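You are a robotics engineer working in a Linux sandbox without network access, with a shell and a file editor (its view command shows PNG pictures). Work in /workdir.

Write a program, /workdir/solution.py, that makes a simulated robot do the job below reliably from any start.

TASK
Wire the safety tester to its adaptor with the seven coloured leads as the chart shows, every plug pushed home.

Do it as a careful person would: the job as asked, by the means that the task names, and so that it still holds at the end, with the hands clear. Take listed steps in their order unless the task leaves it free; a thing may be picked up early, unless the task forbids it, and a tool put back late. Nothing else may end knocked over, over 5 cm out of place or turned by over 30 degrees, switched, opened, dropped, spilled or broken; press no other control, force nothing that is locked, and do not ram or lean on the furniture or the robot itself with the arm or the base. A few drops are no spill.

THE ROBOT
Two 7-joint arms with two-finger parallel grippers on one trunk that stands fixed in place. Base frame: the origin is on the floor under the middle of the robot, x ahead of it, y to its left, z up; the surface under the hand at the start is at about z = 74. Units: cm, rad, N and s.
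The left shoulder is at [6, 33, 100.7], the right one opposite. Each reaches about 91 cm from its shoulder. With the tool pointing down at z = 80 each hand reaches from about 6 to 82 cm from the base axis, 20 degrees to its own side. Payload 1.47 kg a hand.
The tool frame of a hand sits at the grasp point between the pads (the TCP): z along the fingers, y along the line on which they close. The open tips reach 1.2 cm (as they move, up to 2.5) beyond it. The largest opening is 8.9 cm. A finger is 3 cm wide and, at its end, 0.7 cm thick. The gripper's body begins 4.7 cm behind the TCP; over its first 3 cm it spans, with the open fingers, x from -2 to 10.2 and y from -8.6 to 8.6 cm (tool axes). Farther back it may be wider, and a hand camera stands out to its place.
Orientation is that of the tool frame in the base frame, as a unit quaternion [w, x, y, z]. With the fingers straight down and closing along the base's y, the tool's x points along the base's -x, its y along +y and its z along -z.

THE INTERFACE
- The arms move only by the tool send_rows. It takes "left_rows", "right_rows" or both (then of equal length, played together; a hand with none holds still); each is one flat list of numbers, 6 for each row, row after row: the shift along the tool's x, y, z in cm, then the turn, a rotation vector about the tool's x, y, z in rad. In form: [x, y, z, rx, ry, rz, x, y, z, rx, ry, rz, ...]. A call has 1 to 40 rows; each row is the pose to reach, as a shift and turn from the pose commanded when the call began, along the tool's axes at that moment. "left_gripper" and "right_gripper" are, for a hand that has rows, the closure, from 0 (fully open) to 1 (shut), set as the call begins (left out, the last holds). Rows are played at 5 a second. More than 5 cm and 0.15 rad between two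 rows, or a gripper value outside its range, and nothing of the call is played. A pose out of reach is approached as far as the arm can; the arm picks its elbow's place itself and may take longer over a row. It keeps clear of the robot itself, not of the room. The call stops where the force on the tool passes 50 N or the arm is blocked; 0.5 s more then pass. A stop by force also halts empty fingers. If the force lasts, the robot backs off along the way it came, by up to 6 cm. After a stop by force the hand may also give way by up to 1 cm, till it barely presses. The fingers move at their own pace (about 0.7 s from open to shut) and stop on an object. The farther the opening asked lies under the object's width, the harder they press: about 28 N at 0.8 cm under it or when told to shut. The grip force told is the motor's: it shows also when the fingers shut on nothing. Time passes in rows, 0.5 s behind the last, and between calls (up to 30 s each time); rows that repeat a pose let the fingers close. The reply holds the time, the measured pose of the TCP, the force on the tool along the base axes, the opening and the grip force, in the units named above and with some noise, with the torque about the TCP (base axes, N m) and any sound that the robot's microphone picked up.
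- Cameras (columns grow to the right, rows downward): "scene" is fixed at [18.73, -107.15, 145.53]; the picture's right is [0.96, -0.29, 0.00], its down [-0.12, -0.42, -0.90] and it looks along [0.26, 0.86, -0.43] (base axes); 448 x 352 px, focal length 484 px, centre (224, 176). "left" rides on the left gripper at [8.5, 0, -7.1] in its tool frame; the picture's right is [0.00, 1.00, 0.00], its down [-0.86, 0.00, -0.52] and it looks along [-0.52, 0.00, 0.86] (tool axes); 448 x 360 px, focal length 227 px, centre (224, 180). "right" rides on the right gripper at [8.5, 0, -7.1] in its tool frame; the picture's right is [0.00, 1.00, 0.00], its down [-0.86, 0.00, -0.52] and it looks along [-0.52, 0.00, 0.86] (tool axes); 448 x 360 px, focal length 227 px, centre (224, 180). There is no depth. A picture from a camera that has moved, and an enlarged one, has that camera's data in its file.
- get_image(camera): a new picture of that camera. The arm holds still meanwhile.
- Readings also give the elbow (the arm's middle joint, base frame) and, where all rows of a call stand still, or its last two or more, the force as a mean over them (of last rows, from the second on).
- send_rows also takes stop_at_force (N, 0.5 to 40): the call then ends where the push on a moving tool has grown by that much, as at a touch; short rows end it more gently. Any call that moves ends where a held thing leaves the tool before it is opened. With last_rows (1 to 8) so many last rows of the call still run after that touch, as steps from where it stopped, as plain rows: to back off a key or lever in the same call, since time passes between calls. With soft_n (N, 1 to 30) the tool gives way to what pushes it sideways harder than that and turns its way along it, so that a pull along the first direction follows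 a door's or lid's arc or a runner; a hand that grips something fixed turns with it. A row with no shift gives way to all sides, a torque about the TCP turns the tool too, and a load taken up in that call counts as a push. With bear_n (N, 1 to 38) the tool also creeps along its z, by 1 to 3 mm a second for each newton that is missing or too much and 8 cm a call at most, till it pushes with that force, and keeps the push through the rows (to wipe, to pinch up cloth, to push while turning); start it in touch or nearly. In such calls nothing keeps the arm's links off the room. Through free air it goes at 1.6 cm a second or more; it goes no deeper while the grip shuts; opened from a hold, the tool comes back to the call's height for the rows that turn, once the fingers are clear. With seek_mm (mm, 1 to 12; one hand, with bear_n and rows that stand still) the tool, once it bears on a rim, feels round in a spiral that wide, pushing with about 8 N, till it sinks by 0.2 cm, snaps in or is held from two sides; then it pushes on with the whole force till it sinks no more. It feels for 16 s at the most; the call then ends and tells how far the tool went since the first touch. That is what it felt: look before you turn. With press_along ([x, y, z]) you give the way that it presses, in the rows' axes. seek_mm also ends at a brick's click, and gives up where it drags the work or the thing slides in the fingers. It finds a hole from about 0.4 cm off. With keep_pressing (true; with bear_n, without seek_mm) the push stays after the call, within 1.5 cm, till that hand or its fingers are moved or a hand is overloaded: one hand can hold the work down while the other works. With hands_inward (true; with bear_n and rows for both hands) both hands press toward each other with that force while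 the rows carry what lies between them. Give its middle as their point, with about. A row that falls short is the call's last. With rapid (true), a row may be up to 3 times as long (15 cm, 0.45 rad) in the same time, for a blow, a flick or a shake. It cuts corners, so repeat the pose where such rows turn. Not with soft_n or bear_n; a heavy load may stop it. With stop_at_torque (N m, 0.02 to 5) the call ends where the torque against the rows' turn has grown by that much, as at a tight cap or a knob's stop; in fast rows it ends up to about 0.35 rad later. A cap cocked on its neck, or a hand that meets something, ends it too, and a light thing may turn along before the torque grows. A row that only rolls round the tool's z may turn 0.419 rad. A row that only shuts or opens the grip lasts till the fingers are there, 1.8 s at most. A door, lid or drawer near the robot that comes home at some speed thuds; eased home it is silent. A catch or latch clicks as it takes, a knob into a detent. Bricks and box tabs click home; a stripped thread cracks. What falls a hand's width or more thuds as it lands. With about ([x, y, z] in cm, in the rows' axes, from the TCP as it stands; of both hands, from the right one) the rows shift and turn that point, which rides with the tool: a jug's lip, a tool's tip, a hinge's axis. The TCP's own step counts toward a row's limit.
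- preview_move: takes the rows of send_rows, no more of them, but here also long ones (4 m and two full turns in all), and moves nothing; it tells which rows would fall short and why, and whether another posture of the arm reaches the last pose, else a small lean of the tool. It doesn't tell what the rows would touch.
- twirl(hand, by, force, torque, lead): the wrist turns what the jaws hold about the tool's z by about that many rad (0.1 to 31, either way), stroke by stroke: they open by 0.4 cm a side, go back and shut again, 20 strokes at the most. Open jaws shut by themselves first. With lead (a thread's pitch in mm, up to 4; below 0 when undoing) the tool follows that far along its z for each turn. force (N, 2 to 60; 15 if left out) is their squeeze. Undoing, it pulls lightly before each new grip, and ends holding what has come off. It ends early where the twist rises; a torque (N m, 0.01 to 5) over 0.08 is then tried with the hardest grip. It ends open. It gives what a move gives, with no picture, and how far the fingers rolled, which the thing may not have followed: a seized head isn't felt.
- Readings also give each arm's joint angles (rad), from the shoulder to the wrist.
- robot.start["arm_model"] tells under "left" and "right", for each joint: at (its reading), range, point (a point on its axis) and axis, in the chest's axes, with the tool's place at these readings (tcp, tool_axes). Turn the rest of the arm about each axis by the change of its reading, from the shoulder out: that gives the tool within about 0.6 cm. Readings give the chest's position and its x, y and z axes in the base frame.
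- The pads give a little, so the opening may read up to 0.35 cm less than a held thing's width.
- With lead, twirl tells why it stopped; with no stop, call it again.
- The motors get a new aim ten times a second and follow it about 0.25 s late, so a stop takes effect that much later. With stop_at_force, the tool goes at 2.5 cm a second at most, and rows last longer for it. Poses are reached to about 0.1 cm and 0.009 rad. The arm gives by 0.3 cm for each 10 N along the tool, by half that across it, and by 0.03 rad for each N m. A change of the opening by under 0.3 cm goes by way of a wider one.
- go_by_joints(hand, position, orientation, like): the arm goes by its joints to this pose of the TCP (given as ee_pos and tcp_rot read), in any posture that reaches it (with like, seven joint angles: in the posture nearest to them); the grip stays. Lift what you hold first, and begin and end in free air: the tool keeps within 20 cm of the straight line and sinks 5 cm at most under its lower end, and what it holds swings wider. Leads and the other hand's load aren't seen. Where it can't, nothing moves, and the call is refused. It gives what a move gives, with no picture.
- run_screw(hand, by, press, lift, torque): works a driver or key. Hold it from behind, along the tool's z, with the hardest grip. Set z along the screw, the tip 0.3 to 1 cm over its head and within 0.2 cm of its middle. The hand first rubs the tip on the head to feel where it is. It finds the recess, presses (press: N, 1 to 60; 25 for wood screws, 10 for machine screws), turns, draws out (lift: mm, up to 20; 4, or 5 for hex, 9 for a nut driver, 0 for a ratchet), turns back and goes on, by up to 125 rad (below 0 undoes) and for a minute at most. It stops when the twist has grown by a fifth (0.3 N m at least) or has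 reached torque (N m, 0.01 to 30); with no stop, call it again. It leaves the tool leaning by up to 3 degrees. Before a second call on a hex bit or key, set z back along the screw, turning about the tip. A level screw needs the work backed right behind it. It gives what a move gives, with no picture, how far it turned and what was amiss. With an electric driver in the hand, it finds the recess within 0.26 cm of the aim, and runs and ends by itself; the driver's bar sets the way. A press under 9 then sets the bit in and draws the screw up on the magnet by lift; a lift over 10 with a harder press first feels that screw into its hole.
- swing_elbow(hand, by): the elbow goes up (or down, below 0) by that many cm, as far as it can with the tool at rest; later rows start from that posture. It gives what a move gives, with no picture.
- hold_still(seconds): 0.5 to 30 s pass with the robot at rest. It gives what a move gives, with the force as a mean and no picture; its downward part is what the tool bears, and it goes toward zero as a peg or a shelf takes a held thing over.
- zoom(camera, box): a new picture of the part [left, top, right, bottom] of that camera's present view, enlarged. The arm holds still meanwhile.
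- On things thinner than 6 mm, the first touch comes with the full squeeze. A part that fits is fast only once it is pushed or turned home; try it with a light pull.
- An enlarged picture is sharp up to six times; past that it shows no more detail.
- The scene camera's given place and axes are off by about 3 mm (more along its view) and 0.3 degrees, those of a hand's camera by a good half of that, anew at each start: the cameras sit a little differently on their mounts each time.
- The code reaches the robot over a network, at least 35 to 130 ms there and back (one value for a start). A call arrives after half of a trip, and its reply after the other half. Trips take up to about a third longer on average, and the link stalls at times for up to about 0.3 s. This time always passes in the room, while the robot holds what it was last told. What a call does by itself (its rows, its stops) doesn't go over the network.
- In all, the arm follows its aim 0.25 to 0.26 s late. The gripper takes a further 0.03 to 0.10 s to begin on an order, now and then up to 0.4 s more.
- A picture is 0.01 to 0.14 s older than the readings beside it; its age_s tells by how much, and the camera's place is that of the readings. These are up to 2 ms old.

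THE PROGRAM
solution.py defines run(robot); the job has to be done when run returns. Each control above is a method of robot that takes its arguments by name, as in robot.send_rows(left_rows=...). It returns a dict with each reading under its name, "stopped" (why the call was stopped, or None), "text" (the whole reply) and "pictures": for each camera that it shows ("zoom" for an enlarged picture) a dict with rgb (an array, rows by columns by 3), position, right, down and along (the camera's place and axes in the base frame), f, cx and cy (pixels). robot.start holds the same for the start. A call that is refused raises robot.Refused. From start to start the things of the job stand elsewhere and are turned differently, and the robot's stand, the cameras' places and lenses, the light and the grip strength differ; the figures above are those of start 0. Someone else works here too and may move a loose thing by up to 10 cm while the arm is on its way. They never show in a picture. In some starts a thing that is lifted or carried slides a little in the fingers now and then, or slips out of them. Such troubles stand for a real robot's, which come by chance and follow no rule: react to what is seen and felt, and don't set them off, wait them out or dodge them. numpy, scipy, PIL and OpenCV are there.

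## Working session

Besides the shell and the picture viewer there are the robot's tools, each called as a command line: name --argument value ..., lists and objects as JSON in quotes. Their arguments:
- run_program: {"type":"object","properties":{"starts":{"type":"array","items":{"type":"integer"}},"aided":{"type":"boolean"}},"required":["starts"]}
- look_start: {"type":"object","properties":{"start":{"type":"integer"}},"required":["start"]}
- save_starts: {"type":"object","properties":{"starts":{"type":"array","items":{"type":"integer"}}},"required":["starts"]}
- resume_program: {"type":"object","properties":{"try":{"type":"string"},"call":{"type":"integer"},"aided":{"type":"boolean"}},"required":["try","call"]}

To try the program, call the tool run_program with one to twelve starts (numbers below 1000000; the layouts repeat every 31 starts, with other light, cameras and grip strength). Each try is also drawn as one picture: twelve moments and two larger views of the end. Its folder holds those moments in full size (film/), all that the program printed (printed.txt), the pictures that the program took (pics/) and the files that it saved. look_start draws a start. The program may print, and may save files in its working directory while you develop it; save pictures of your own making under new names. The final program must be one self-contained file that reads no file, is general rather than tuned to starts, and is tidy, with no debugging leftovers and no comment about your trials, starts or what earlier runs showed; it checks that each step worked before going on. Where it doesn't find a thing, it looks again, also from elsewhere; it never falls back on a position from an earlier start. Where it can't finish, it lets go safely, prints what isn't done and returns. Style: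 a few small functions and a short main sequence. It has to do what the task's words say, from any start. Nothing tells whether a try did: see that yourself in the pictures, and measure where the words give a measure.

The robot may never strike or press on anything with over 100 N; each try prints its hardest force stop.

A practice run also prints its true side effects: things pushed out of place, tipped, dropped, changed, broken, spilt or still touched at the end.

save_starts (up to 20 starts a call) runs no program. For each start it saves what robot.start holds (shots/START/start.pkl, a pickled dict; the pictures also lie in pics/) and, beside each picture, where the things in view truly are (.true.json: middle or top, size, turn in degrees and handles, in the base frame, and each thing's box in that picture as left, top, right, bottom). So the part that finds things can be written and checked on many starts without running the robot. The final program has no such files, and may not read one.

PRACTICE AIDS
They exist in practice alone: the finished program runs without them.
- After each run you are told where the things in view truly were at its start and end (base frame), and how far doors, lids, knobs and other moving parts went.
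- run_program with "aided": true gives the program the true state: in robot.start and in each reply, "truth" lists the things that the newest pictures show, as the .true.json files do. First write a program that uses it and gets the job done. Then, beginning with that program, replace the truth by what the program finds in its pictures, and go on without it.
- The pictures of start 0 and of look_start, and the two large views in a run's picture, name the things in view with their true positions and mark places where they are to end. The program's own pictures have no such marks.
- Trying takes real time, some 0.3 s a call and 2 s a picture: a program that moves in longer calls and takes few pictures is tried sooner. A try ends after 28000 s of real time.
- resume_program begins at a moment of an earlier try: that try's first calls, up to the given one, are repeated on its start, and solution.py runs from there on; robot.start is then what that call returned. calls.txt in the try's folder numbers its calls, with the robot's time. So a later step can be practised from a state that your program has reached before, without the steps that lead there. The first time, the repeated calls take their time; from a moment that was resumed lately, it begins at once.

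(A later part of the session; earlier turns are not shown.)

View /workdir/tmp/a.png

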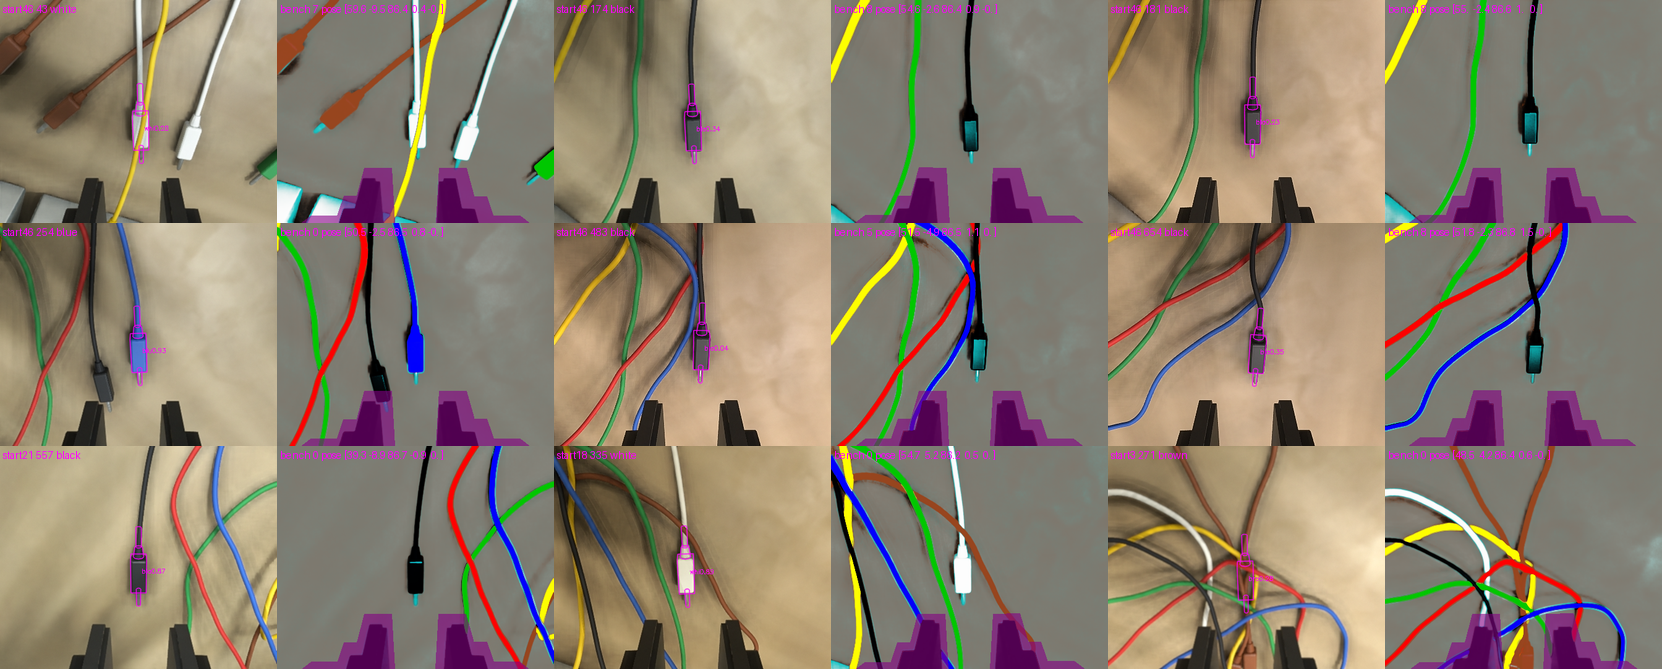

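```bash
cd /workdir && cat build.sh && cat src/10_head.py && cat src/20_see.py
```

```text
cd /workdir; cat src/[0-9]*.py dbg.py > solution.py; python3 -c "import solution"
"""Wires the safety tester to its adaptor with the seven leads.

The left hand serves the tester, the right hand the adaptor. Lead by lead, both plugs are found
with the hand cameras, picked up, carried over and pushed in until they snap home. A plug beyond
its hand's reach is passed on over the bench, a hemmed-in one is first drawn into the open.
Lengths are in cm and angles in rad; a hand's pose is (x, y, z, yaw, lean).
"""
from collections import Counter
from functools import cached_property

import cv2
import numpy as np
from scipy.ndimage import map_coordinates, maximum_filter
from scipy.optimize import least_squares
from scipy.sparse.csgraph import breadth_first_order, minimum_spanning_tree
from scipy.spatial.transform import Rotation

# The chart: each lead's socket on the tester (L N PE HV RET TA TB) and on the adaptor (1 to 7).
TESTER = ("L", "N", "PE", "HV", "RET", "TA", "TB")
CHART = {"brown": ("L", 3), "blue": ("N", 1), "green": ("PE", 5), "red": ("HV", 2),
         "black": ("RET", 7), "yellow": ("TA", 4), "white": ("TB", 6)}
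HANDS = ("left", "right")
SIDE = {"left": 1, "right": -1}
OTHER = {"left": "right", "right": "left"}

# The boxes.
BENCH_Z = 74.0
SOCKET_PITCH, SOCKET_RISE, ROW_OFFSET = 2.8, 4.5, 12.0
SOCKET_Z = BENCH_Z + SOCKET_RISE
BOX_NAME = {"left": "tester", "right": "adaptor"}
BOX_HEIGHT = {"left": 12.2, "right": 9.0}
BOX_HALF_WIDTH, BOX_DEPTH = 11.3, 17.0

# A plug, measured from the middle of its body.
BODY_HALF, PIN = 1.38, 1.5
PLUG_Z, CABLE_Z = BENCH_Z + 0.6, BENCH_Z + 0.25

# The lead colours and bare metal, as log ratios of red, green and blue to the bench's wood.
TINTS = {"brown": (-0.13, -0.47, -0.57), "blue": (-1.02, -0.32, 0.54), "green": (-0.87, 0.13, -0.20),
         "red": (0.22, -0.79, -0.61), "black": (-0.95, -0.82, -0.58), "yellow": (0.30, 0.27, -0.68),
         "white": (0.30, 0.42, 0.66), "grey": (-0.22, -0.12, 0.06)}

# The gripper.
FULL_OPENING, FINGER_REACH = 8.9, 2.5
WORK_GAP, RELEASE_GAP = 2.4, 2.0
BODY_WIDTH, CABLE_WIDTH = (1.0, 1.35), (0.1, 0.55)
GRIP_BACK = 1.3
PICK_Z = BENCH_Z + FINGER_REACH + 0.4
PINCH_Z = BENCH_Z + FINGER_REACH + 0.05
CARRY_Z, HOVER_Z, CLEAR_Z = BENCH_Z + 10.5, BENCH_Z + 12.5, BENCH_Z + 17

# How far apart a lead's plugs may be before one drags the other, and the length of its cable.
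SLACK, CABLE = 39.0, 43.0

# The arms, with the tool pointing down.
SHOULDER, REACH = (6.0, 33.0), 70.5
EASY_POSTURE = [1.1, -0.55, -0.43, 2.03, -0.22, 1.6, -2.4]


def heading(yaw):
    return np.array([np.cos(yaw), np.sin(yaw), 0.0])


def turned(yaw, pitch=0.0):
    """Axes that point along yaw, raised at the front by pitch."""
    c, s, p, q = np.cos(yaw), np.sin(yaw), np.cos(pitch), np.sin(pitch)
    return np.array([[c * p, -s, -c * q], [s * p, c, -s * q], [q, 0.0, p]])


def wrap(angle):
    return (angle + np.pi) % (2 * np.pi) - np.pi


def lattice(xs, ys, zs):
    return np.stack(np.meshgrid(xs, ys, zs, indexing="ij"), -1).astype(float)


def corners(xs, ys, zs):
    return lattice(xs, ys, zs).reshape(-1, 3)


def span(low, high, step):
    return np.linspace(low, high, round((high - low) / step) + 1)


def apart(a, b):
    return np.linalg.norm((np.asarray(a) - b)[..., :2], axis=-1)



# ---------------------------------------------------------------- pictures

class View:
    """A hand camera's picture, with the part that the fingers and the boxes leave free."""

    def __init__(self, picture, pose, gap, boxes=()):
        self.rgb = np.asarray(picture["rgb"], np.float32)
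        self.origin = np.array(picture["position"], float)
        self.axes = np.array([picture[k] for k in ("right", "down", "along")], float)
        self.focal = picture["f"]
        self.centre = np.array([picture["cx"], picture["cy"]]) - 0.5
        self.clear = np.ones(self.rgb.shape[:2], np.float32)
        for part in finger_parts(gap):
            self.hide(self.clear, pose[:3] + part @ turned(pose[3], pose[4]).T)
        self.open = self.clear.copy()
        for part in (part for box in boxes for part in box.parts()):
            self.hide(self.open, part)
        self.inset = cv2.distanceTransform(np.pad(self.open, 1).astype(np.uint8), cv2.DIST_L2, 3)[1:-1, 1:-1]

    def project(self, points):
        local = (np.asarray(points, float) - self.origin) @ self.axes.T
        return self.centre + self.focal * local[..., :2] / np.maximum(local[..., 2:], 1.0)

    def hide(self, mask, points):
        cv2.fillConvexPoly(mask, cv2.convexHull(np.round(self.project(points)).astype(np.int32)), 0)

    def sample(self, image, points):
        u, v = np.moveaxis(self.project(points), -1, 0)
        return map_coordinates(image, [v, u], order=1)

    def sharpness(self, points):
        """Pixels to a cm at these points; less near the rim of the free part, 0 beyond it."""
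        return np.minimum(self.focal / np.linalg.norm(points - self.origin, axis=-1), self.sample(self.inset, points) / 3)

    @cached_property
    def shares(self):
        return classify(self.rgb, self.open > 0, self.focal / 20)


def finger_parts(gap):
    """Convex parts of both fingers and their linkage, in the axes of turned()."""
    parts = [corners((-2.2, 2.0), (-12, 12), (3.6, 5.0))]
    for side in (1, -1):
        across = side * (gap / 2 + np.array([-0.2, 0.95, 1.45, 2.2, 4.2]))
        parts += [corners((-1.65, 1.65), across[[0, 1]], (-2.65, 2.0)),
                  corners((-1.6, 1.6), across[[0, 2]], (-0.9, 2.0)),
                  np.vstack([corners((-1.9, 1.9), across[[0, 3]], (0.4,)),
                             corners((-2.0, 2.0), across[[0, 4]], (4.0,))])]
    return parts


def chroma(logs):
    return np.stack([logs[0] - logs[1], logs[2] - logs[1]])


def wood_colour(logs, usable, reach):
    """The colour that bare wood has around each pixel."""
    hue = chroma(logs)
    woody = usable & (np.abs(hue[0] - 0.15) < 0.15) & (np.abs(hue[1] + 0.28) < 0.17) & (logs[1] > 3.9)
    if woody.sum() > 100:
        woody &= np.linalg.norm(hue - np.median(hue[:, woody], 1)[:, None, None], axis=0) < 0.08

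    def blurred(image):
        small = cv2.resize(image, None, fx=0.25, fy=0.25, interpolation=cv2.INTER_AREA)
        return cv2.resize(cv2.GaussianBlur(small, (0, 0), reach / 4), image.shape[::-1]) + 0.01 * image.mean()

    weight = woody.astype(np.float32) + 1e-6
    return np.stack([blurred(plane * weight) / blurred(weight) for plane in logs])


def classify(rgb, usable, reach):
    """How much of each pixel is each tint, judged against the wood to cancel light and colour cast."""
    logs = np.moveaxis(np.log(cv2.GaussianBlur(rgb, (0, 0), 0.6) + 4), -1, 0).copy()
    wood = wood_colour(logs, usable, reach)
    shares = {name: 0.0 for name in (*TINTS, "wood")}
    for name, part in [("wood", 1.0)] + [(name, part) for name in TINTS for part in (1.0, 0.5)]:
        tint = np.log(1 - part + part * np.exp(TINTS.get(name, (0, 0, 0)))).astype(np.float32)
        miss = logs - np.minimum(wood + tint[:, None, None], np.float32(np.log(259)))
        light = miss.mean(0)
        shade = {"wood": 0.3, "white": 0.22, "grey": 0.2}.get(name, 0.4)
        spread = float(0.05 + 0.14 * np.linalg.norm(chroma(tint)) + 0.13 * tint.mean() ** 2)
        cost = np.maximum(-light / shade, light / 0.2) ** 2 + (chroma(miss) ** 2).sum(0) / spread ** 2
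        odds = part ** 2 * (1 + cost / 12) ** -8
        shares[name] += odds * part
        shares["wood"] += odds * (1 - part)
    total = sum(shares.values())
    shares = {name: value / total for name, value in shares.items()}
    return {**shares, "leads": sum(shares[colour] for colour in CHART)}


# ---------------------------------------------------------------- the boxes

class Box:
    """The tester or the adaptor, given by the middle and the yaw of its row of sockets."""

    def __init__(self, side, middle, yaw=0.0):
        self.side, self.middle, self.yaw = side, np.array(middle, float), yaw
        self.filled = set()

    def place(self, local):
        return self.middle + np.asarray(local, float) @ turned(self.yaw).T

    def sockets(self):
        return self.place(corners(0, SOCKET_PITCH * np.arange(3, -4, -1), 0))

    def socket(self, colour):
        name, number = CHART[colour]
        return self.sockets()[TESTER.index(name) if self.side == "left" else number - 1]

    def plug(self, colour):
        """A lead's plug as it sits when it is home."""
        return Plug(colour, self.socket(colour) - BODY_HALF * heading(self.yaw), self.yaw)

    def parts(self):
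        """Convex outlines of the case and of the plugs in it."""
        half, top = BOX_HALF_WIDTH + 0.3, BOX_HEIGHT[self.side] + 0.3 - SOCKET_RISE
        case = self.place(corners((-0.3, BOX_DEPTH), (-half, half), (-SOCKET_RISE, top)))
        return [case] + [self.plug(colour).place(1.6 * BODY_SHAPE) for colour in self.filled]

    def distance(self, points):
        local = (points - self.middle) @ turned(self.yaw)
        beyond = np.stack([np.abs(local[..., 0] - BOX_DEPTH / 2) - BOX_DEPTH / 2,
                           np.abs(local[..., 1]) - BOX_HALF_WIDTH,
                           local[..., 2] + SOCKET_RISE - BOX_HEIGHT[self.side]], -1)
        return np.linalg.norm(np.maximum(beyond, 0), axis=-1)


def spot_boxes(views):
    """Rough places of both boxes: where fourteen dark discs stand in line on a light panel."""
    grid = lattice(span(44, 82, 0.25), span(-48, 52, 0.2), SOCKET_Z)[:, :, 0]
    discs, seen = 0.0, 1e-3
    for view in views:
        light = np.log(view.rgb.mean(-1) + 10)
        inside = np.max([view.sample(light, grid + (0, *at))
                         for at in ((0.5, 0), (-0.5, 0), (0, 0.5), (0, -0.5))], 0)
        around = np.min([view.sample(light, grid + (0, *at)) for at in ((1.4, 0), (-1.4, 0), (0, -1.3))], 0)
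        free = view.sample(view.clear, grid)
        discs, seen = discs + free * np.clip(around - inside, -0.1, 0.6), seen + free
    steps = [round((SIDE[side] * ROW_OFFSET + k * SOCKET_PITCH) / 0.2) for side in SIDE for k in range(-3, 4)]
    score = np.mean([np.roll(discs / seen, -step, 1) for step in steps], 0)
    i, j = np.unravel_index(score.argmax(), score.shape)
    if score[i, j] < 0.15:
        return None
    return {side: Box(side, grid[i, j] + (0, SIDE[side] * ROW_OFFSET, 0)) for side in SIDE}


def measure_box(view, box):
    """Fits the row of sockets to a close picture; None if the picture doesn't bear it out."""
    grey = view.rgb.mean(-1)
    patch = corners(0, *[span(-1.2, 1.2, 0.04)] * 2) @ turned(box.yaw).T
    pixels = []
    for socket in box.sockets():
        for _ in range(6):
            level = view.sample(grey, socket + patch)
            dark, light = np.percentile(level, (10, 80))
            weight = np.clip((0.7 * light + 0.3 * dark - level) / (0.4 * (light - dark) + 1), 0, 1)
            weight *= np.linalg.norm(patch, axis=1) < 0.92
            socket = socket + weight @ patch / (weight.sum() + 1e-6)
        pixels.append(view.project(socket))
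    fit = least_squares(lambda p: (view.project(Box(box.side, p[:3], p[3]).sockets()) - pixels).ravel(),
                        [*box.middle, box.yaw])
    error = np.abs(fit.fun).max() * np.linalg.norm(box.middle - view.origin) / view.focal
    if error > 0.12 or np.linalg.norm(fit.x[:3] - box.middle) > 1.5:
        return None
    return Box(box.side, (*fit.x[:2], SOCKET_Z), fit.x[3])


# ---------------------------------------------------------------- the leads

class Plug:
    """The middle of a plug's body, the way its pin points and how well a picture bore that out."""

    def __init__(self, colour, at, yaw, match=0.0):
        self.colour, self.at, self.yaw, self.match = colour, np.array(at, float), wrap(yaw), match

    def place(self, local):
        return self.at + np.asarray(local, float) @ turned(self.yaw).T


def cone(start, end, first, last):
    ring = np.array([(0, np.cos(a), np.sin(a)) for a in np.arange(8) * np.pi / 4])
    return np.vstack([ring * first + (start, 0, 0), ring * last + (end, 0, 0)])


BODY_SHAPE = corners((-BODY_HALF, BODY_HALF), (-0.58, 0.58), (-0.55, 0.55))
TAIL_SHAPE = (cone(-BODY_HALF, -2.15, 0.38, 0.27), cone(-2.15, -3.6, 0.19, 0.19))
PIN_SHAPE = cone(BODY_HALF, BODY_HALF + PIN, 0.18, 0.15)


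class Patch:
    """A square of a picture, seen as from straight above, on which a plug's outline is tried."""
    CELL, SIZE = 0.07, 160

    def __init__(self, view, at, colour):
        self.view, self.at = view, np.array(at, float)
        steps = (np.arange(self.SIZE) - self.SIZE / 2) * self.CELL
        grid = self.at + lattice(steps, steps, 0)[:, :, 0]
        seen = view.sample(view.open, grid)
        own, leads, grey = (seen * view.sample(view.shares[name], grid) for name in (colour, "leads", "grey"))
        self.body = own - (seen - leads) - 0.3 * (leads - own)
        self.pin = 0.5 * grey - own

    def cover(self, parts, plug):
        mask = np.zeros((self.SIZE, self.SIZE), np.uint8)
        for part in parts:
            rays = plug.place(part) - self.view.origin
            flat = self.view.origin + rays * (self.at[2] - self.view.origin[2]) / rays[:, 2:] - self.at
            cells = (flat[:, 1::-1] / self.CELL + self.SIZE / 2) * 16
            cv2.fillConvexPoly(mask, cv2.convexHull(cells.astype(np.int32)), 1, shift=4)
        return mask

    def score(self, plug):
        body = self.cover((BODY_SHAPE, *TAIL_SHAPE), plug)
        return self.body[body > 0].sum() + self.pin[self.cover([PIN_SHAPE], plug) > body].sum()

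    def match(self, plug):
        """Near 1 where the body's outline is filled with the colour and its surroundings are not."""
        body = self.cover([BODY_SHAPE], plug)
        core, near, far = (cv2.erode(body, np.ones((3, 3))), *(cv2.dilate(body, np.ones((n, n))) for n in (7, 21)))
        return self.body[core > 0].mean() - np.maximum(self.body[far > near], 0).mean()


def climb(score, start, steps):
    """Pattern search for the highest score, with the steps halved three times."""
    best, value = np.array(start, float), score(start)
    for halving in range(4):
        for _ in range(8):
            before = value
            for step in np.vstack([np.diag(steps), -np.diag(steps)]) / 2 ** halving:
                tried = score(best + step)
                if tried > value:
                    best, value = best + step, tried
            if value == before:
                break
    return value, tuple(best)


def fit_plug(view, colour, seed):
    patch = Patch(view, seed, colour)

    def posed(p):
        return Plug(colour, (p[0], p[1], seed[2]), p[2])

    def score(p):
        return patch.score(posed(p))

    rough = max((np.array([*seed[:2], yaw]) for yaw in np.arange(16) * np.pi / 8), key=score)
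    plug = posed(max(climb(score, rough + (0, 0, flip), (0.3, 0.3, 0.16)) for flip in (0, np.pi))[1])
    plug.match = patch.match(plug)
    return plug


def is_home(view, home):
    """Whether a picture shows a plug of the right colour in a socket, with its body up to the panel."""
    patch = Patch(view, home.at, home.colour)
    shifts = corners(span(-1.6, 0.4, 0.1), span(-0.3, 0.3, 0.15), 0)
    plug = max((Plug(home.colour, at, home.yaw) for at in home.place(shifts)), key=patch.score)
    NOTE('is_home', home.colour, plug.at - home.at, '%.2f' % patch.match(plug))
    return patch.match(plug) > 0.3 and (home.at - plug.at) @ heading(home.yaw) < 0.45


class Sight:
    """What several views show together; each point is taken from the one that shows it best."""
    CELL = 0.2

    def __init__(self, views, low, high):
        self.views = views
        self.grid = lattice(*(span(a, b, self.CELL) for a, b in zip(low, high)), PLUG_Z)[:, :, 0]

    def best(self, points):
        """The number of the best view of each point, -1 if none shows it."""
        return np.argmax([np.full(points.shape[:-1], 1e-3)] + [view.sharpness(points) for view in self.views], 0) - 1

    def share(self, name, points, best=None):
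        best = self.best(points) if best is None else best
        shares = np.zeros(best.shape, np.float32)
        for number, view in enumerate(self.views):
            shares[best == number] = view.sample(view.shares[name], points[best == number])
        return shares

    def foreign(self, colour, points):
        return self.share("leads", points) - self.share(colour, points)

    @cached_property
    def source(self):
        return self.best(self.grid)

    def plan(self, name):
        return self.share(name, self.grid, self.source)

    @cached_property
    def bench(self):
        """The cells of the wooden top, the leads on it included."""
        wood = cv2.morphologyEx((self.plan("wood") > 0.6).astype(np.uint8), cv2.MORPH_OPEN, np.ones((15, 15)))
        if wood.any():
            cv2.fillConvexPoly(wood, cv2.convexHull(cv2.findNonZero(wood)), 1)
        return wood

    @cached_property
    def margin(self):
        """How far each cell lies inside the bench's edge."""
        return cv2.distanceTransform(np.pad(self.bench, 1), cv2.DIST_L2, 3)[1:-1, 1:-1] * self.CELL

    def margin_at(self, at):
        return map_coordinates(self.margin, ((at[:2] - self.grid[0, 0, :2]) / self.CELL)[:, None], order=0)[0]

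    def plugs(self, colour):
        """The plugs of a colour that lie on the bench, the best match first."""
        tint = cv2.GaussianBlur(self.plan(colour) * self.bench, (0, 0), 2.4)
        seeds = np.argwhere((tint == maximum_filter(tint, 9)) & (tint > 0.45))
        seeds = sorted(map(tuple, seeds), key=lambda seed: -tint[seed])[:6]
        fits = [fit_plug(self.views[max(self.source[seed], 0)], colour, self.grid[seed]) for seed in seeds]
        found = []
        for plug in sorted(fits, key=lambda plug: -plug.match):
            if plug.match > 0.35 and all(apart(plug.at, other.at) > 1.15 for other in found):
                found.append(plug)
        return found

    def far_end(self, colour, start):
        """Where a cable, traced from near a point across its gaps, ends: as a plug that points on."""
        cable = cv2.blur(self.plan(colour) * self.bench, (3, 3))[::3, ::3] > 0.25
        points = self.grid[::3, ::3][cable][:2000]
        points = points[(apart(points[:, None], points) < 2).sum(1) > 3]
        if len(points) < 8:
            return None
        gaps = apart(points[:, None], points)
        tree = minimum_spanning_tree(np.where(gaps < 15, gaps, 0))
        last = breadth_first_order(tree, apart(points, start).argmin(), directed=False)[0][-1]
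        way = points[last] - points[gaps[last] < 4].mean(0)
        return Plug(colour, points[last], np.arctan2(way[1], way[0]))
```

```bash
cd /workdir && cat src/30_move.py && cat src/40_plan.py
```

```text
# ---------------------------------------------------------------- moving

def bearing(hand, at):
    """The way from a hand's shoulder to a point, and how far that is on the level."""
    dx, dy = at[0] - SHOULDER[0], at[1] - SIDE[hand] * SHOULDER[1]
    return np.arctan2(dy, dx), np.hypot(dx, dy)


def wrist_turn(hand, pose):
    """How far a pose turns the wrist from near its stop; it has a whole turn's way from there."""
    return wrap(SIDE[hand] * (pose[3] - bearing(hand, pose)[0]) - 1.7) + 1.7


def reaches(hand, pose):
    spare = REACH - bearing(hand, pose)[1]
    return spare > 0 and -0.11 * np.sqrt(spare) < wrist_turn(hand, pose) < 3.6


def unwound(hand, pose):
    """The same pose with its yaw counted the way the wrist gets there."""
    pose = np.array(pose, float)
    pose[3] = bearing(hand, pose)[0] + SIDE[hand] * wrist_turn(hand, pose)
    return pose


def pose_at(at, yaw=0.0, lean=0.0):
    return np.array([*at, yaw, lean], float)


def shifted(pose, ahead=0.0, left=0.0, up=0.0):
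    return pose_at(pose[:3] + turned(pose[3]) @ (ahead, left, up), *pose[3:])


def easy_pose(hand, at, lean=0.0):
    """A pose at a point that faces ahead, or outward where the wrist's stop asks for it."""
    return pose_at(at, SIDE[hand] * max(SIDE[hand] * bearing(hand, at)[0] - 0.1, 0), lean)


def tool_axes(pose):
    return turned(pose[3], pose[4]) * (-1, 1, -1)


class Arms:
    """Moves the hands through poses and keeps the last readings."""

    def __init__(self, robot):
        self.robot, self.reading = robot, robot.start
        self.aim, self.goal, self.popped = {}, {}, False
        self.resume()

    def ask(self, control, **arguments):
        """Calls a control and listens for a plug that pops out."""
        reply = getattr(self.robot, control)(**arguments)
        self.popped |= "pop" in reply["text"]
        return reply

    def frame(self, hand):
        w, x, y, z = self.reading[f"{hand}_tcp_rot"]
        return np.array(self.reading[f"{hand}_ee_pos"]), Rotation.from_quat([x, y, z, w]).as_matrix()

    def pose(self, hand):
        at, axes = self.frame(hand)
        return unwound(hand, [*at, np.arctan2(-axes[0, 1], axes[1, 1]), np.arcsin(-axes[2, 0])])

    def gap(self, hand):
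        return self.reading[f"{hand}_finger_gap"]

    def force(self, hand):
        return np.array(self.reading[f"{hand}_force"])

    def load(self, hand):
        return np.linalg.norm(self.force(hand))

    def resume(self, hands=HANDS):
        """Goes on from where the hands are, as the robot does after a stop."""
        for hand in hands:
            self.aim[hand], self.goal[hand] = self.frame(hand), self.pose(hand)

    def unwind(self):
        """Brings a wrist that stands beyond its stop round to the side that the job needs."""
        for hand in HANDS:
            if self.reading[f"{hand}_joint angles"][6] > 0:
                self.reading = self.ask("go_by_joints", hand=hand, position=[35, SIDE[hand] * 22, 112],
                                        orientation=[0, 0, 1, 0], like=EASY_POSTURE)
                self.resume([hand])

    def steps(self, hand, waypoints, step):
        poses = [self.goal[hand]]
        for pose in waypoints:
            way = unwound(hand, pose) - poses[-1]
            count = max(np.linalg.norm(way[:3]) / step, np.linalg.norm(way[3:]) / 0.13, 1)
            poses += list(np.linspace(poses[-1], poses[-1] + way, int(np.ceil(count)) + 1)[1:])
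        return poses[1:]

    def send(self, poses, gap, options):
        """One call with a row for each pose; False if it was cut short."""
        call = dict(options)
        for hand, path in poses.items():
            at, axes = self.aim[hand]
            call[f"{hand}_rows"] = [float(value) for pose in path for value in (
                *axes.T @ (pose[:3] - at), *Rotation.from_matrix(axes.T @ tool_axes(pose)).as_rotvec())]
            if gap is not None:
                call[f"{hand}_gripper"] = 1 - gap / FULL_OPENING
        self.reading = self.ask("send_rows", **call)
        for hand, path in poses.items():
            self.aim[hand], self.goal[hand] = (path[-1][:3], tool_axes(path[-1])), path[-1]
        short = [hand for hand in poses if self.reading["stopped"] or "bear_n" in options
                 or np.linalg.norm((self.pose(hand) - self.goal[hand]) * (1, 1, 1, 10, 10)) > 1.5]
        self.resume(short)
        return not short

    def move_both(self, waypoints, gap=None, step=4.5, **options):
        paths = {hand: self.steps(hand, poses, step) for hand, poses in waypoints.items()}
        count = max(map(len, paths.values()))
        paths = {hand: path + path[-1:] * (count - len(path)) for hand, path in paths.items()}
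        return all(self.send({hand: path[i:i + 23] for hand, path in paths.items()}, gap, options)
                   for i in range(0, count, 23))

    def move(self, hand, *waypoints, **options):
        return self.move_both({hand: waypoints}, **options)

    def approach(self, hand, *waypoints, **options):
        """Moves one hand while the other makes room for it."""
        other = OTHER[hand]
        aside, paths = self.goal[other].copy(), {hand: waypoints}
        room = max(SIDE[other] * pose[1] for pose in waypoints) + 30
        if SIDE[other] * aside[1] < room:
            paths[other] = [easy_pose(other, (aside[0], SIDE[other] * room, aside[2]), aside[4])]
        return self.move_both(paths, **options)

    def raised(self, hand):
        return shifted(self.goal[hand], up=max(CLEAR_Z - self.goal[hand][2], 0))

    def trim(self, hand, pose):
        """Takes out what the arm's friction left of the way to a pose."""
        miss = np.array(pose[:3]) - self.pose(hand)[:3]
        if np.abs(miss).max() > 0.12:
            self.move(hand, self.goal[hand] + (*miss, 0, 0))

    def holds(self, hand):
        return 0.1 < self.gap(hand) < 1.7

    def let_go(self, hand, gap=WORK_GAP):
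        here = self.goal[hand]
        self.move(hand, here, shifted(here, up=2), self.raised(hand), gap=gap)

    def park(self):
        """Sets down whatever a hand still holds and lifts both hands clear."""
        for hand in filter(self.holds, HANDS):
            here = self.goal[hand]
            self.move(hand, shifted(here, up=PICK_Z - here[2]), stop_at_force=3)
            self.let_go(hand)
        self.move_both({hand: [self.raised(hand), easy_pose(hand, (40, SIDE[hand] * 24, BENCH_Z + 32))]
                        for hand in HANDS})

    def look(self, hand, box, boxes=()):
        picture = self.ask("zoom", camera=hand, box=box)["pictures"]["zoom"]
        return View(picture, self.pose(hand), self.gap(hand), boxes)


# ---------------------------------------------------------------- planning

GRIPPER_SHAPE = np.vstack([corners((-1.6, 1.6), (-2.7, 2.7), (-2.5, 0)),
                           corners((-1, 1), (-6.5, -4.5, 4.5, 6.5), 4.2),
                           corners((-3, 0, 2.3), span(-5.2, 5.2, 2.6), (4.5, 8)),
                           corners((-10.3, -7, 3.5, 5.7), (-2, 0, 2), 7.6),
                           corners((-10.3, -7), (-1.5, 1.5), 4.7)])


def fits(hand, pose, boxes):
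    """Whether a hand gets to a pose without touching a box or, down on the bench, the plugs in it."""
    shape = pose[:3] + GRIPPER_SHAPE @ turned(pose[3]).T
    sockets = [box.socket(colour) for box in boxes.values() for colour in box.filled if pose[2] < SOCKET_Z]
    return (reaches(hand, pose) and all(box.distance(shape).min() > 0.5 for box in boxes.values())
            and all(apart(pose[:3], socket) > 8 for socket in sockets))


def hands_for(pose, boxes):
    return sorted((hand for hand in HANDS if fits(hand, pose, boxes)), key=lambda hand: bearing(hand, pose)[1])


def grip_on(plug):
    """The pose that holds a plug by the rear of its body, with the fingertips over lying cables."""
    return pose_at(plug.place((-GRIP_BACK, 0, PICK_Z - PLUG_Z)), plug.yaw)


def covered(sight, plug):
    """Whether other cables lie across a plug."""
    top = np.vstack([corners(span(-1.1, 1.1, 0.1), (-0.25, 0, 0.25), 0.55), corners(span(-2.8, -1.8, 0.05), 0, 0.1)])
    return (sight.foreign(plug.colour, plug.place(top)) > 0.6).mean() > 0.04


def clutter(sight, colour, pose):
    """The share of the bench between and under the fingers that other leads take."""
    window = corners(span(-1.8, 1.8, 0.15), span(-2, 2, 0.15), CABLE_Z - pose[2])
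    return sight.foreign(colour, pose[:3] + window @ turned(pose[3]).T).mean()


def crowded(pose, plugs):
    """Whether a fingertip would come down on one of these plugs."""
    points = [plug.place((along, 0, 0)) for plug in plugs for along in (-1.3, 0, 1.3, 2.4)]
    local = np.abs((np.reshape(points, (-1, 3)) - pose[:3]) @ turned(pose[3]))
    return ((local[:, 0] < 2.0) & (local[:, 1] < 2.45)).any()


def follow(sight, plug, length=24):
    """Points a cm apart on the cable that leaves a plug, each with the way back to the plug."""
    at, yaw, turns = plug.place((-2.3, 0, CABLE_Z - PLUG_Z)), plug.yaw, span(-0.6, 0.6, 0.06)
    for _ in range(length):
        rays = at - np.array([np.outer(span(0.4, 2.4, 0.2), heading(yaw + turn)) for turn in turns])
        evidence = sight.share(plug.colour, rays).mean(1) - 0.2 * turns ** 2
        if evidence.max() < 0.1:
            return
        yaw += turns[evidence.argmax()]
        at = at - heading(yaw)
        yield at, yaw


def drape(boxes, colour):
    """The line that a lead's cable takes once both its plugs are in."""
    first, last = (boxes[side].socket(colour) - (3.5, 0, 0) for side in SIDE)
    back = np.array([0.59 * np.sqrt(CABLE ** 2 - apart(first, last) ** 2), 0, 0])
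    t = span(0, 1, 0.02)[:, None]
    return first + (last - first) * t * t * (3 - 2 * t) - 3 * back * t * (1 - t)


class Errand:
    """A loose plug, the box that it belongs in and where its lead's other end is."""

    def __init__(self, sight, boxes, plug, side, other_end):
        self.sight, self.boxes, self.plug, self.side, self.other_end = sight, boxes, plug, side, other_end
        self.colour, self.socket = plug.colour, boxes[side].socket(plug.colour)
        self.takers = hands_for(shifted(grip_on(boxes[side].plug(self.colour)), -3), boxes)
        way = self.socket - other_end
        self.ready = SIDE[side] * way[1] > -2 and apart(way, 0) < SLACK

    def open_places(self, toll=0.0):
        """Bare spots on the way to the socket and within the cable's slack, the best first."""
        sight, outward = self.sight, SIDE[self.side]
        taken = cv2.blur(sight.plan("leads") - sight.plan(self.colour), (31, 21))[::4, ::4]
        grid, margin = sight.grid[::4, ::4], sight.margin[::4, ::4]
        depth, y = self.socket[0] - grid[..., 0], grid[..., 1]
        lane = max(outward * self.boxes[OTHER[self.side]].socket(self.colour)[1] + 2, outward * self.other_end[1] + 4)
        cost = (40 * taken + 0.1 * np.maximum(12 - margin, 0) ** 2 + 0.1 * np.abs(depth - 20) + np.maximum(13 - depth, 0)
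                + 0.06 * np.abs(y - self.socket[1]) + 2 * np.maximum(lane - outward * y, 0)
                + 0.4 * np.maximum(apart(grid, self.other_end) - SLACK + 2, 0) + toll * apart(grid, self.plug.at))
        return grid.reshape(-1, 3)[np.argsort(cost, axis=None)[:1500]]

    def resting_pose(self, hand):
        """Where a hand lays the plug down so that it can be taken to its socket from there."""
        poses = (grip_on(Plug(self.colour, at, SIDE[self.side] * yaw))
                 for at in self.open_places() for yaw in (0.4, 0.2, 0, -0.3))
        return next((pose for pose in poses if fits(hand, pose, self.boxes)
                     and any(reaches(taker, pose) for taker in self.takers)), None)

    def pinches(self, wish):
        """Free stretches of the cable about that far behind the plug, as (hand, pose, length, flip)."""
        options = []
        for length, (at, yaw) in enumerate(follow(self.sight, self.plug), 3):
            for flip in (0, np.pi):
                pose = pose_at((*at[:2], PINCH_Z), yaw + flip)
                cost = (60 * clutter(self.sight, self.colour, pose) + 0.3 * flip + 0.2 * abs(length - wish)
                        + 3 * max(3 - self.sight.margin_at(at), 0))
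                options += [(cost, hand, pose, length, flip) for hand in hands_for(pose, self.boxes)]
        return [option[1:] for option in sorted(options, key=lambda option: option[0])]

    def tow(self, hand, pinch, length, flip):
        """The way of a hand that trails the plug to a bare spot on that length of its cable."""
        start = shifted(pinch, -3 * np.cos(flip), up=2.5)
        for at in self.open_places(toll=0.15):
            way = self.plug.at - at
            laid = Plug(self.colour, at, np.arctan2(way[1], way[0]))
            end = pose_at(laid.place((-length, 0, start[2] - PLUG_Z)), laid.yaw + flip)
            if apart(way, 0) < (6 if self.plug.match else 12) or self.sight.margin_at(end) < 4:
                continue
            path = np.linspace(unwound(hand, start), unwound(hand, end), 6)
            if (abs(path[-1, 3] - path[0, 3]) < 2.5 and all(fits(hand, pose, self.boxes) for pose in path)
                    and hands_for(grip_on(laid), self.boxes)):
                return [*path[:-1], shifted(end, up=-1.5)]
        return None
```

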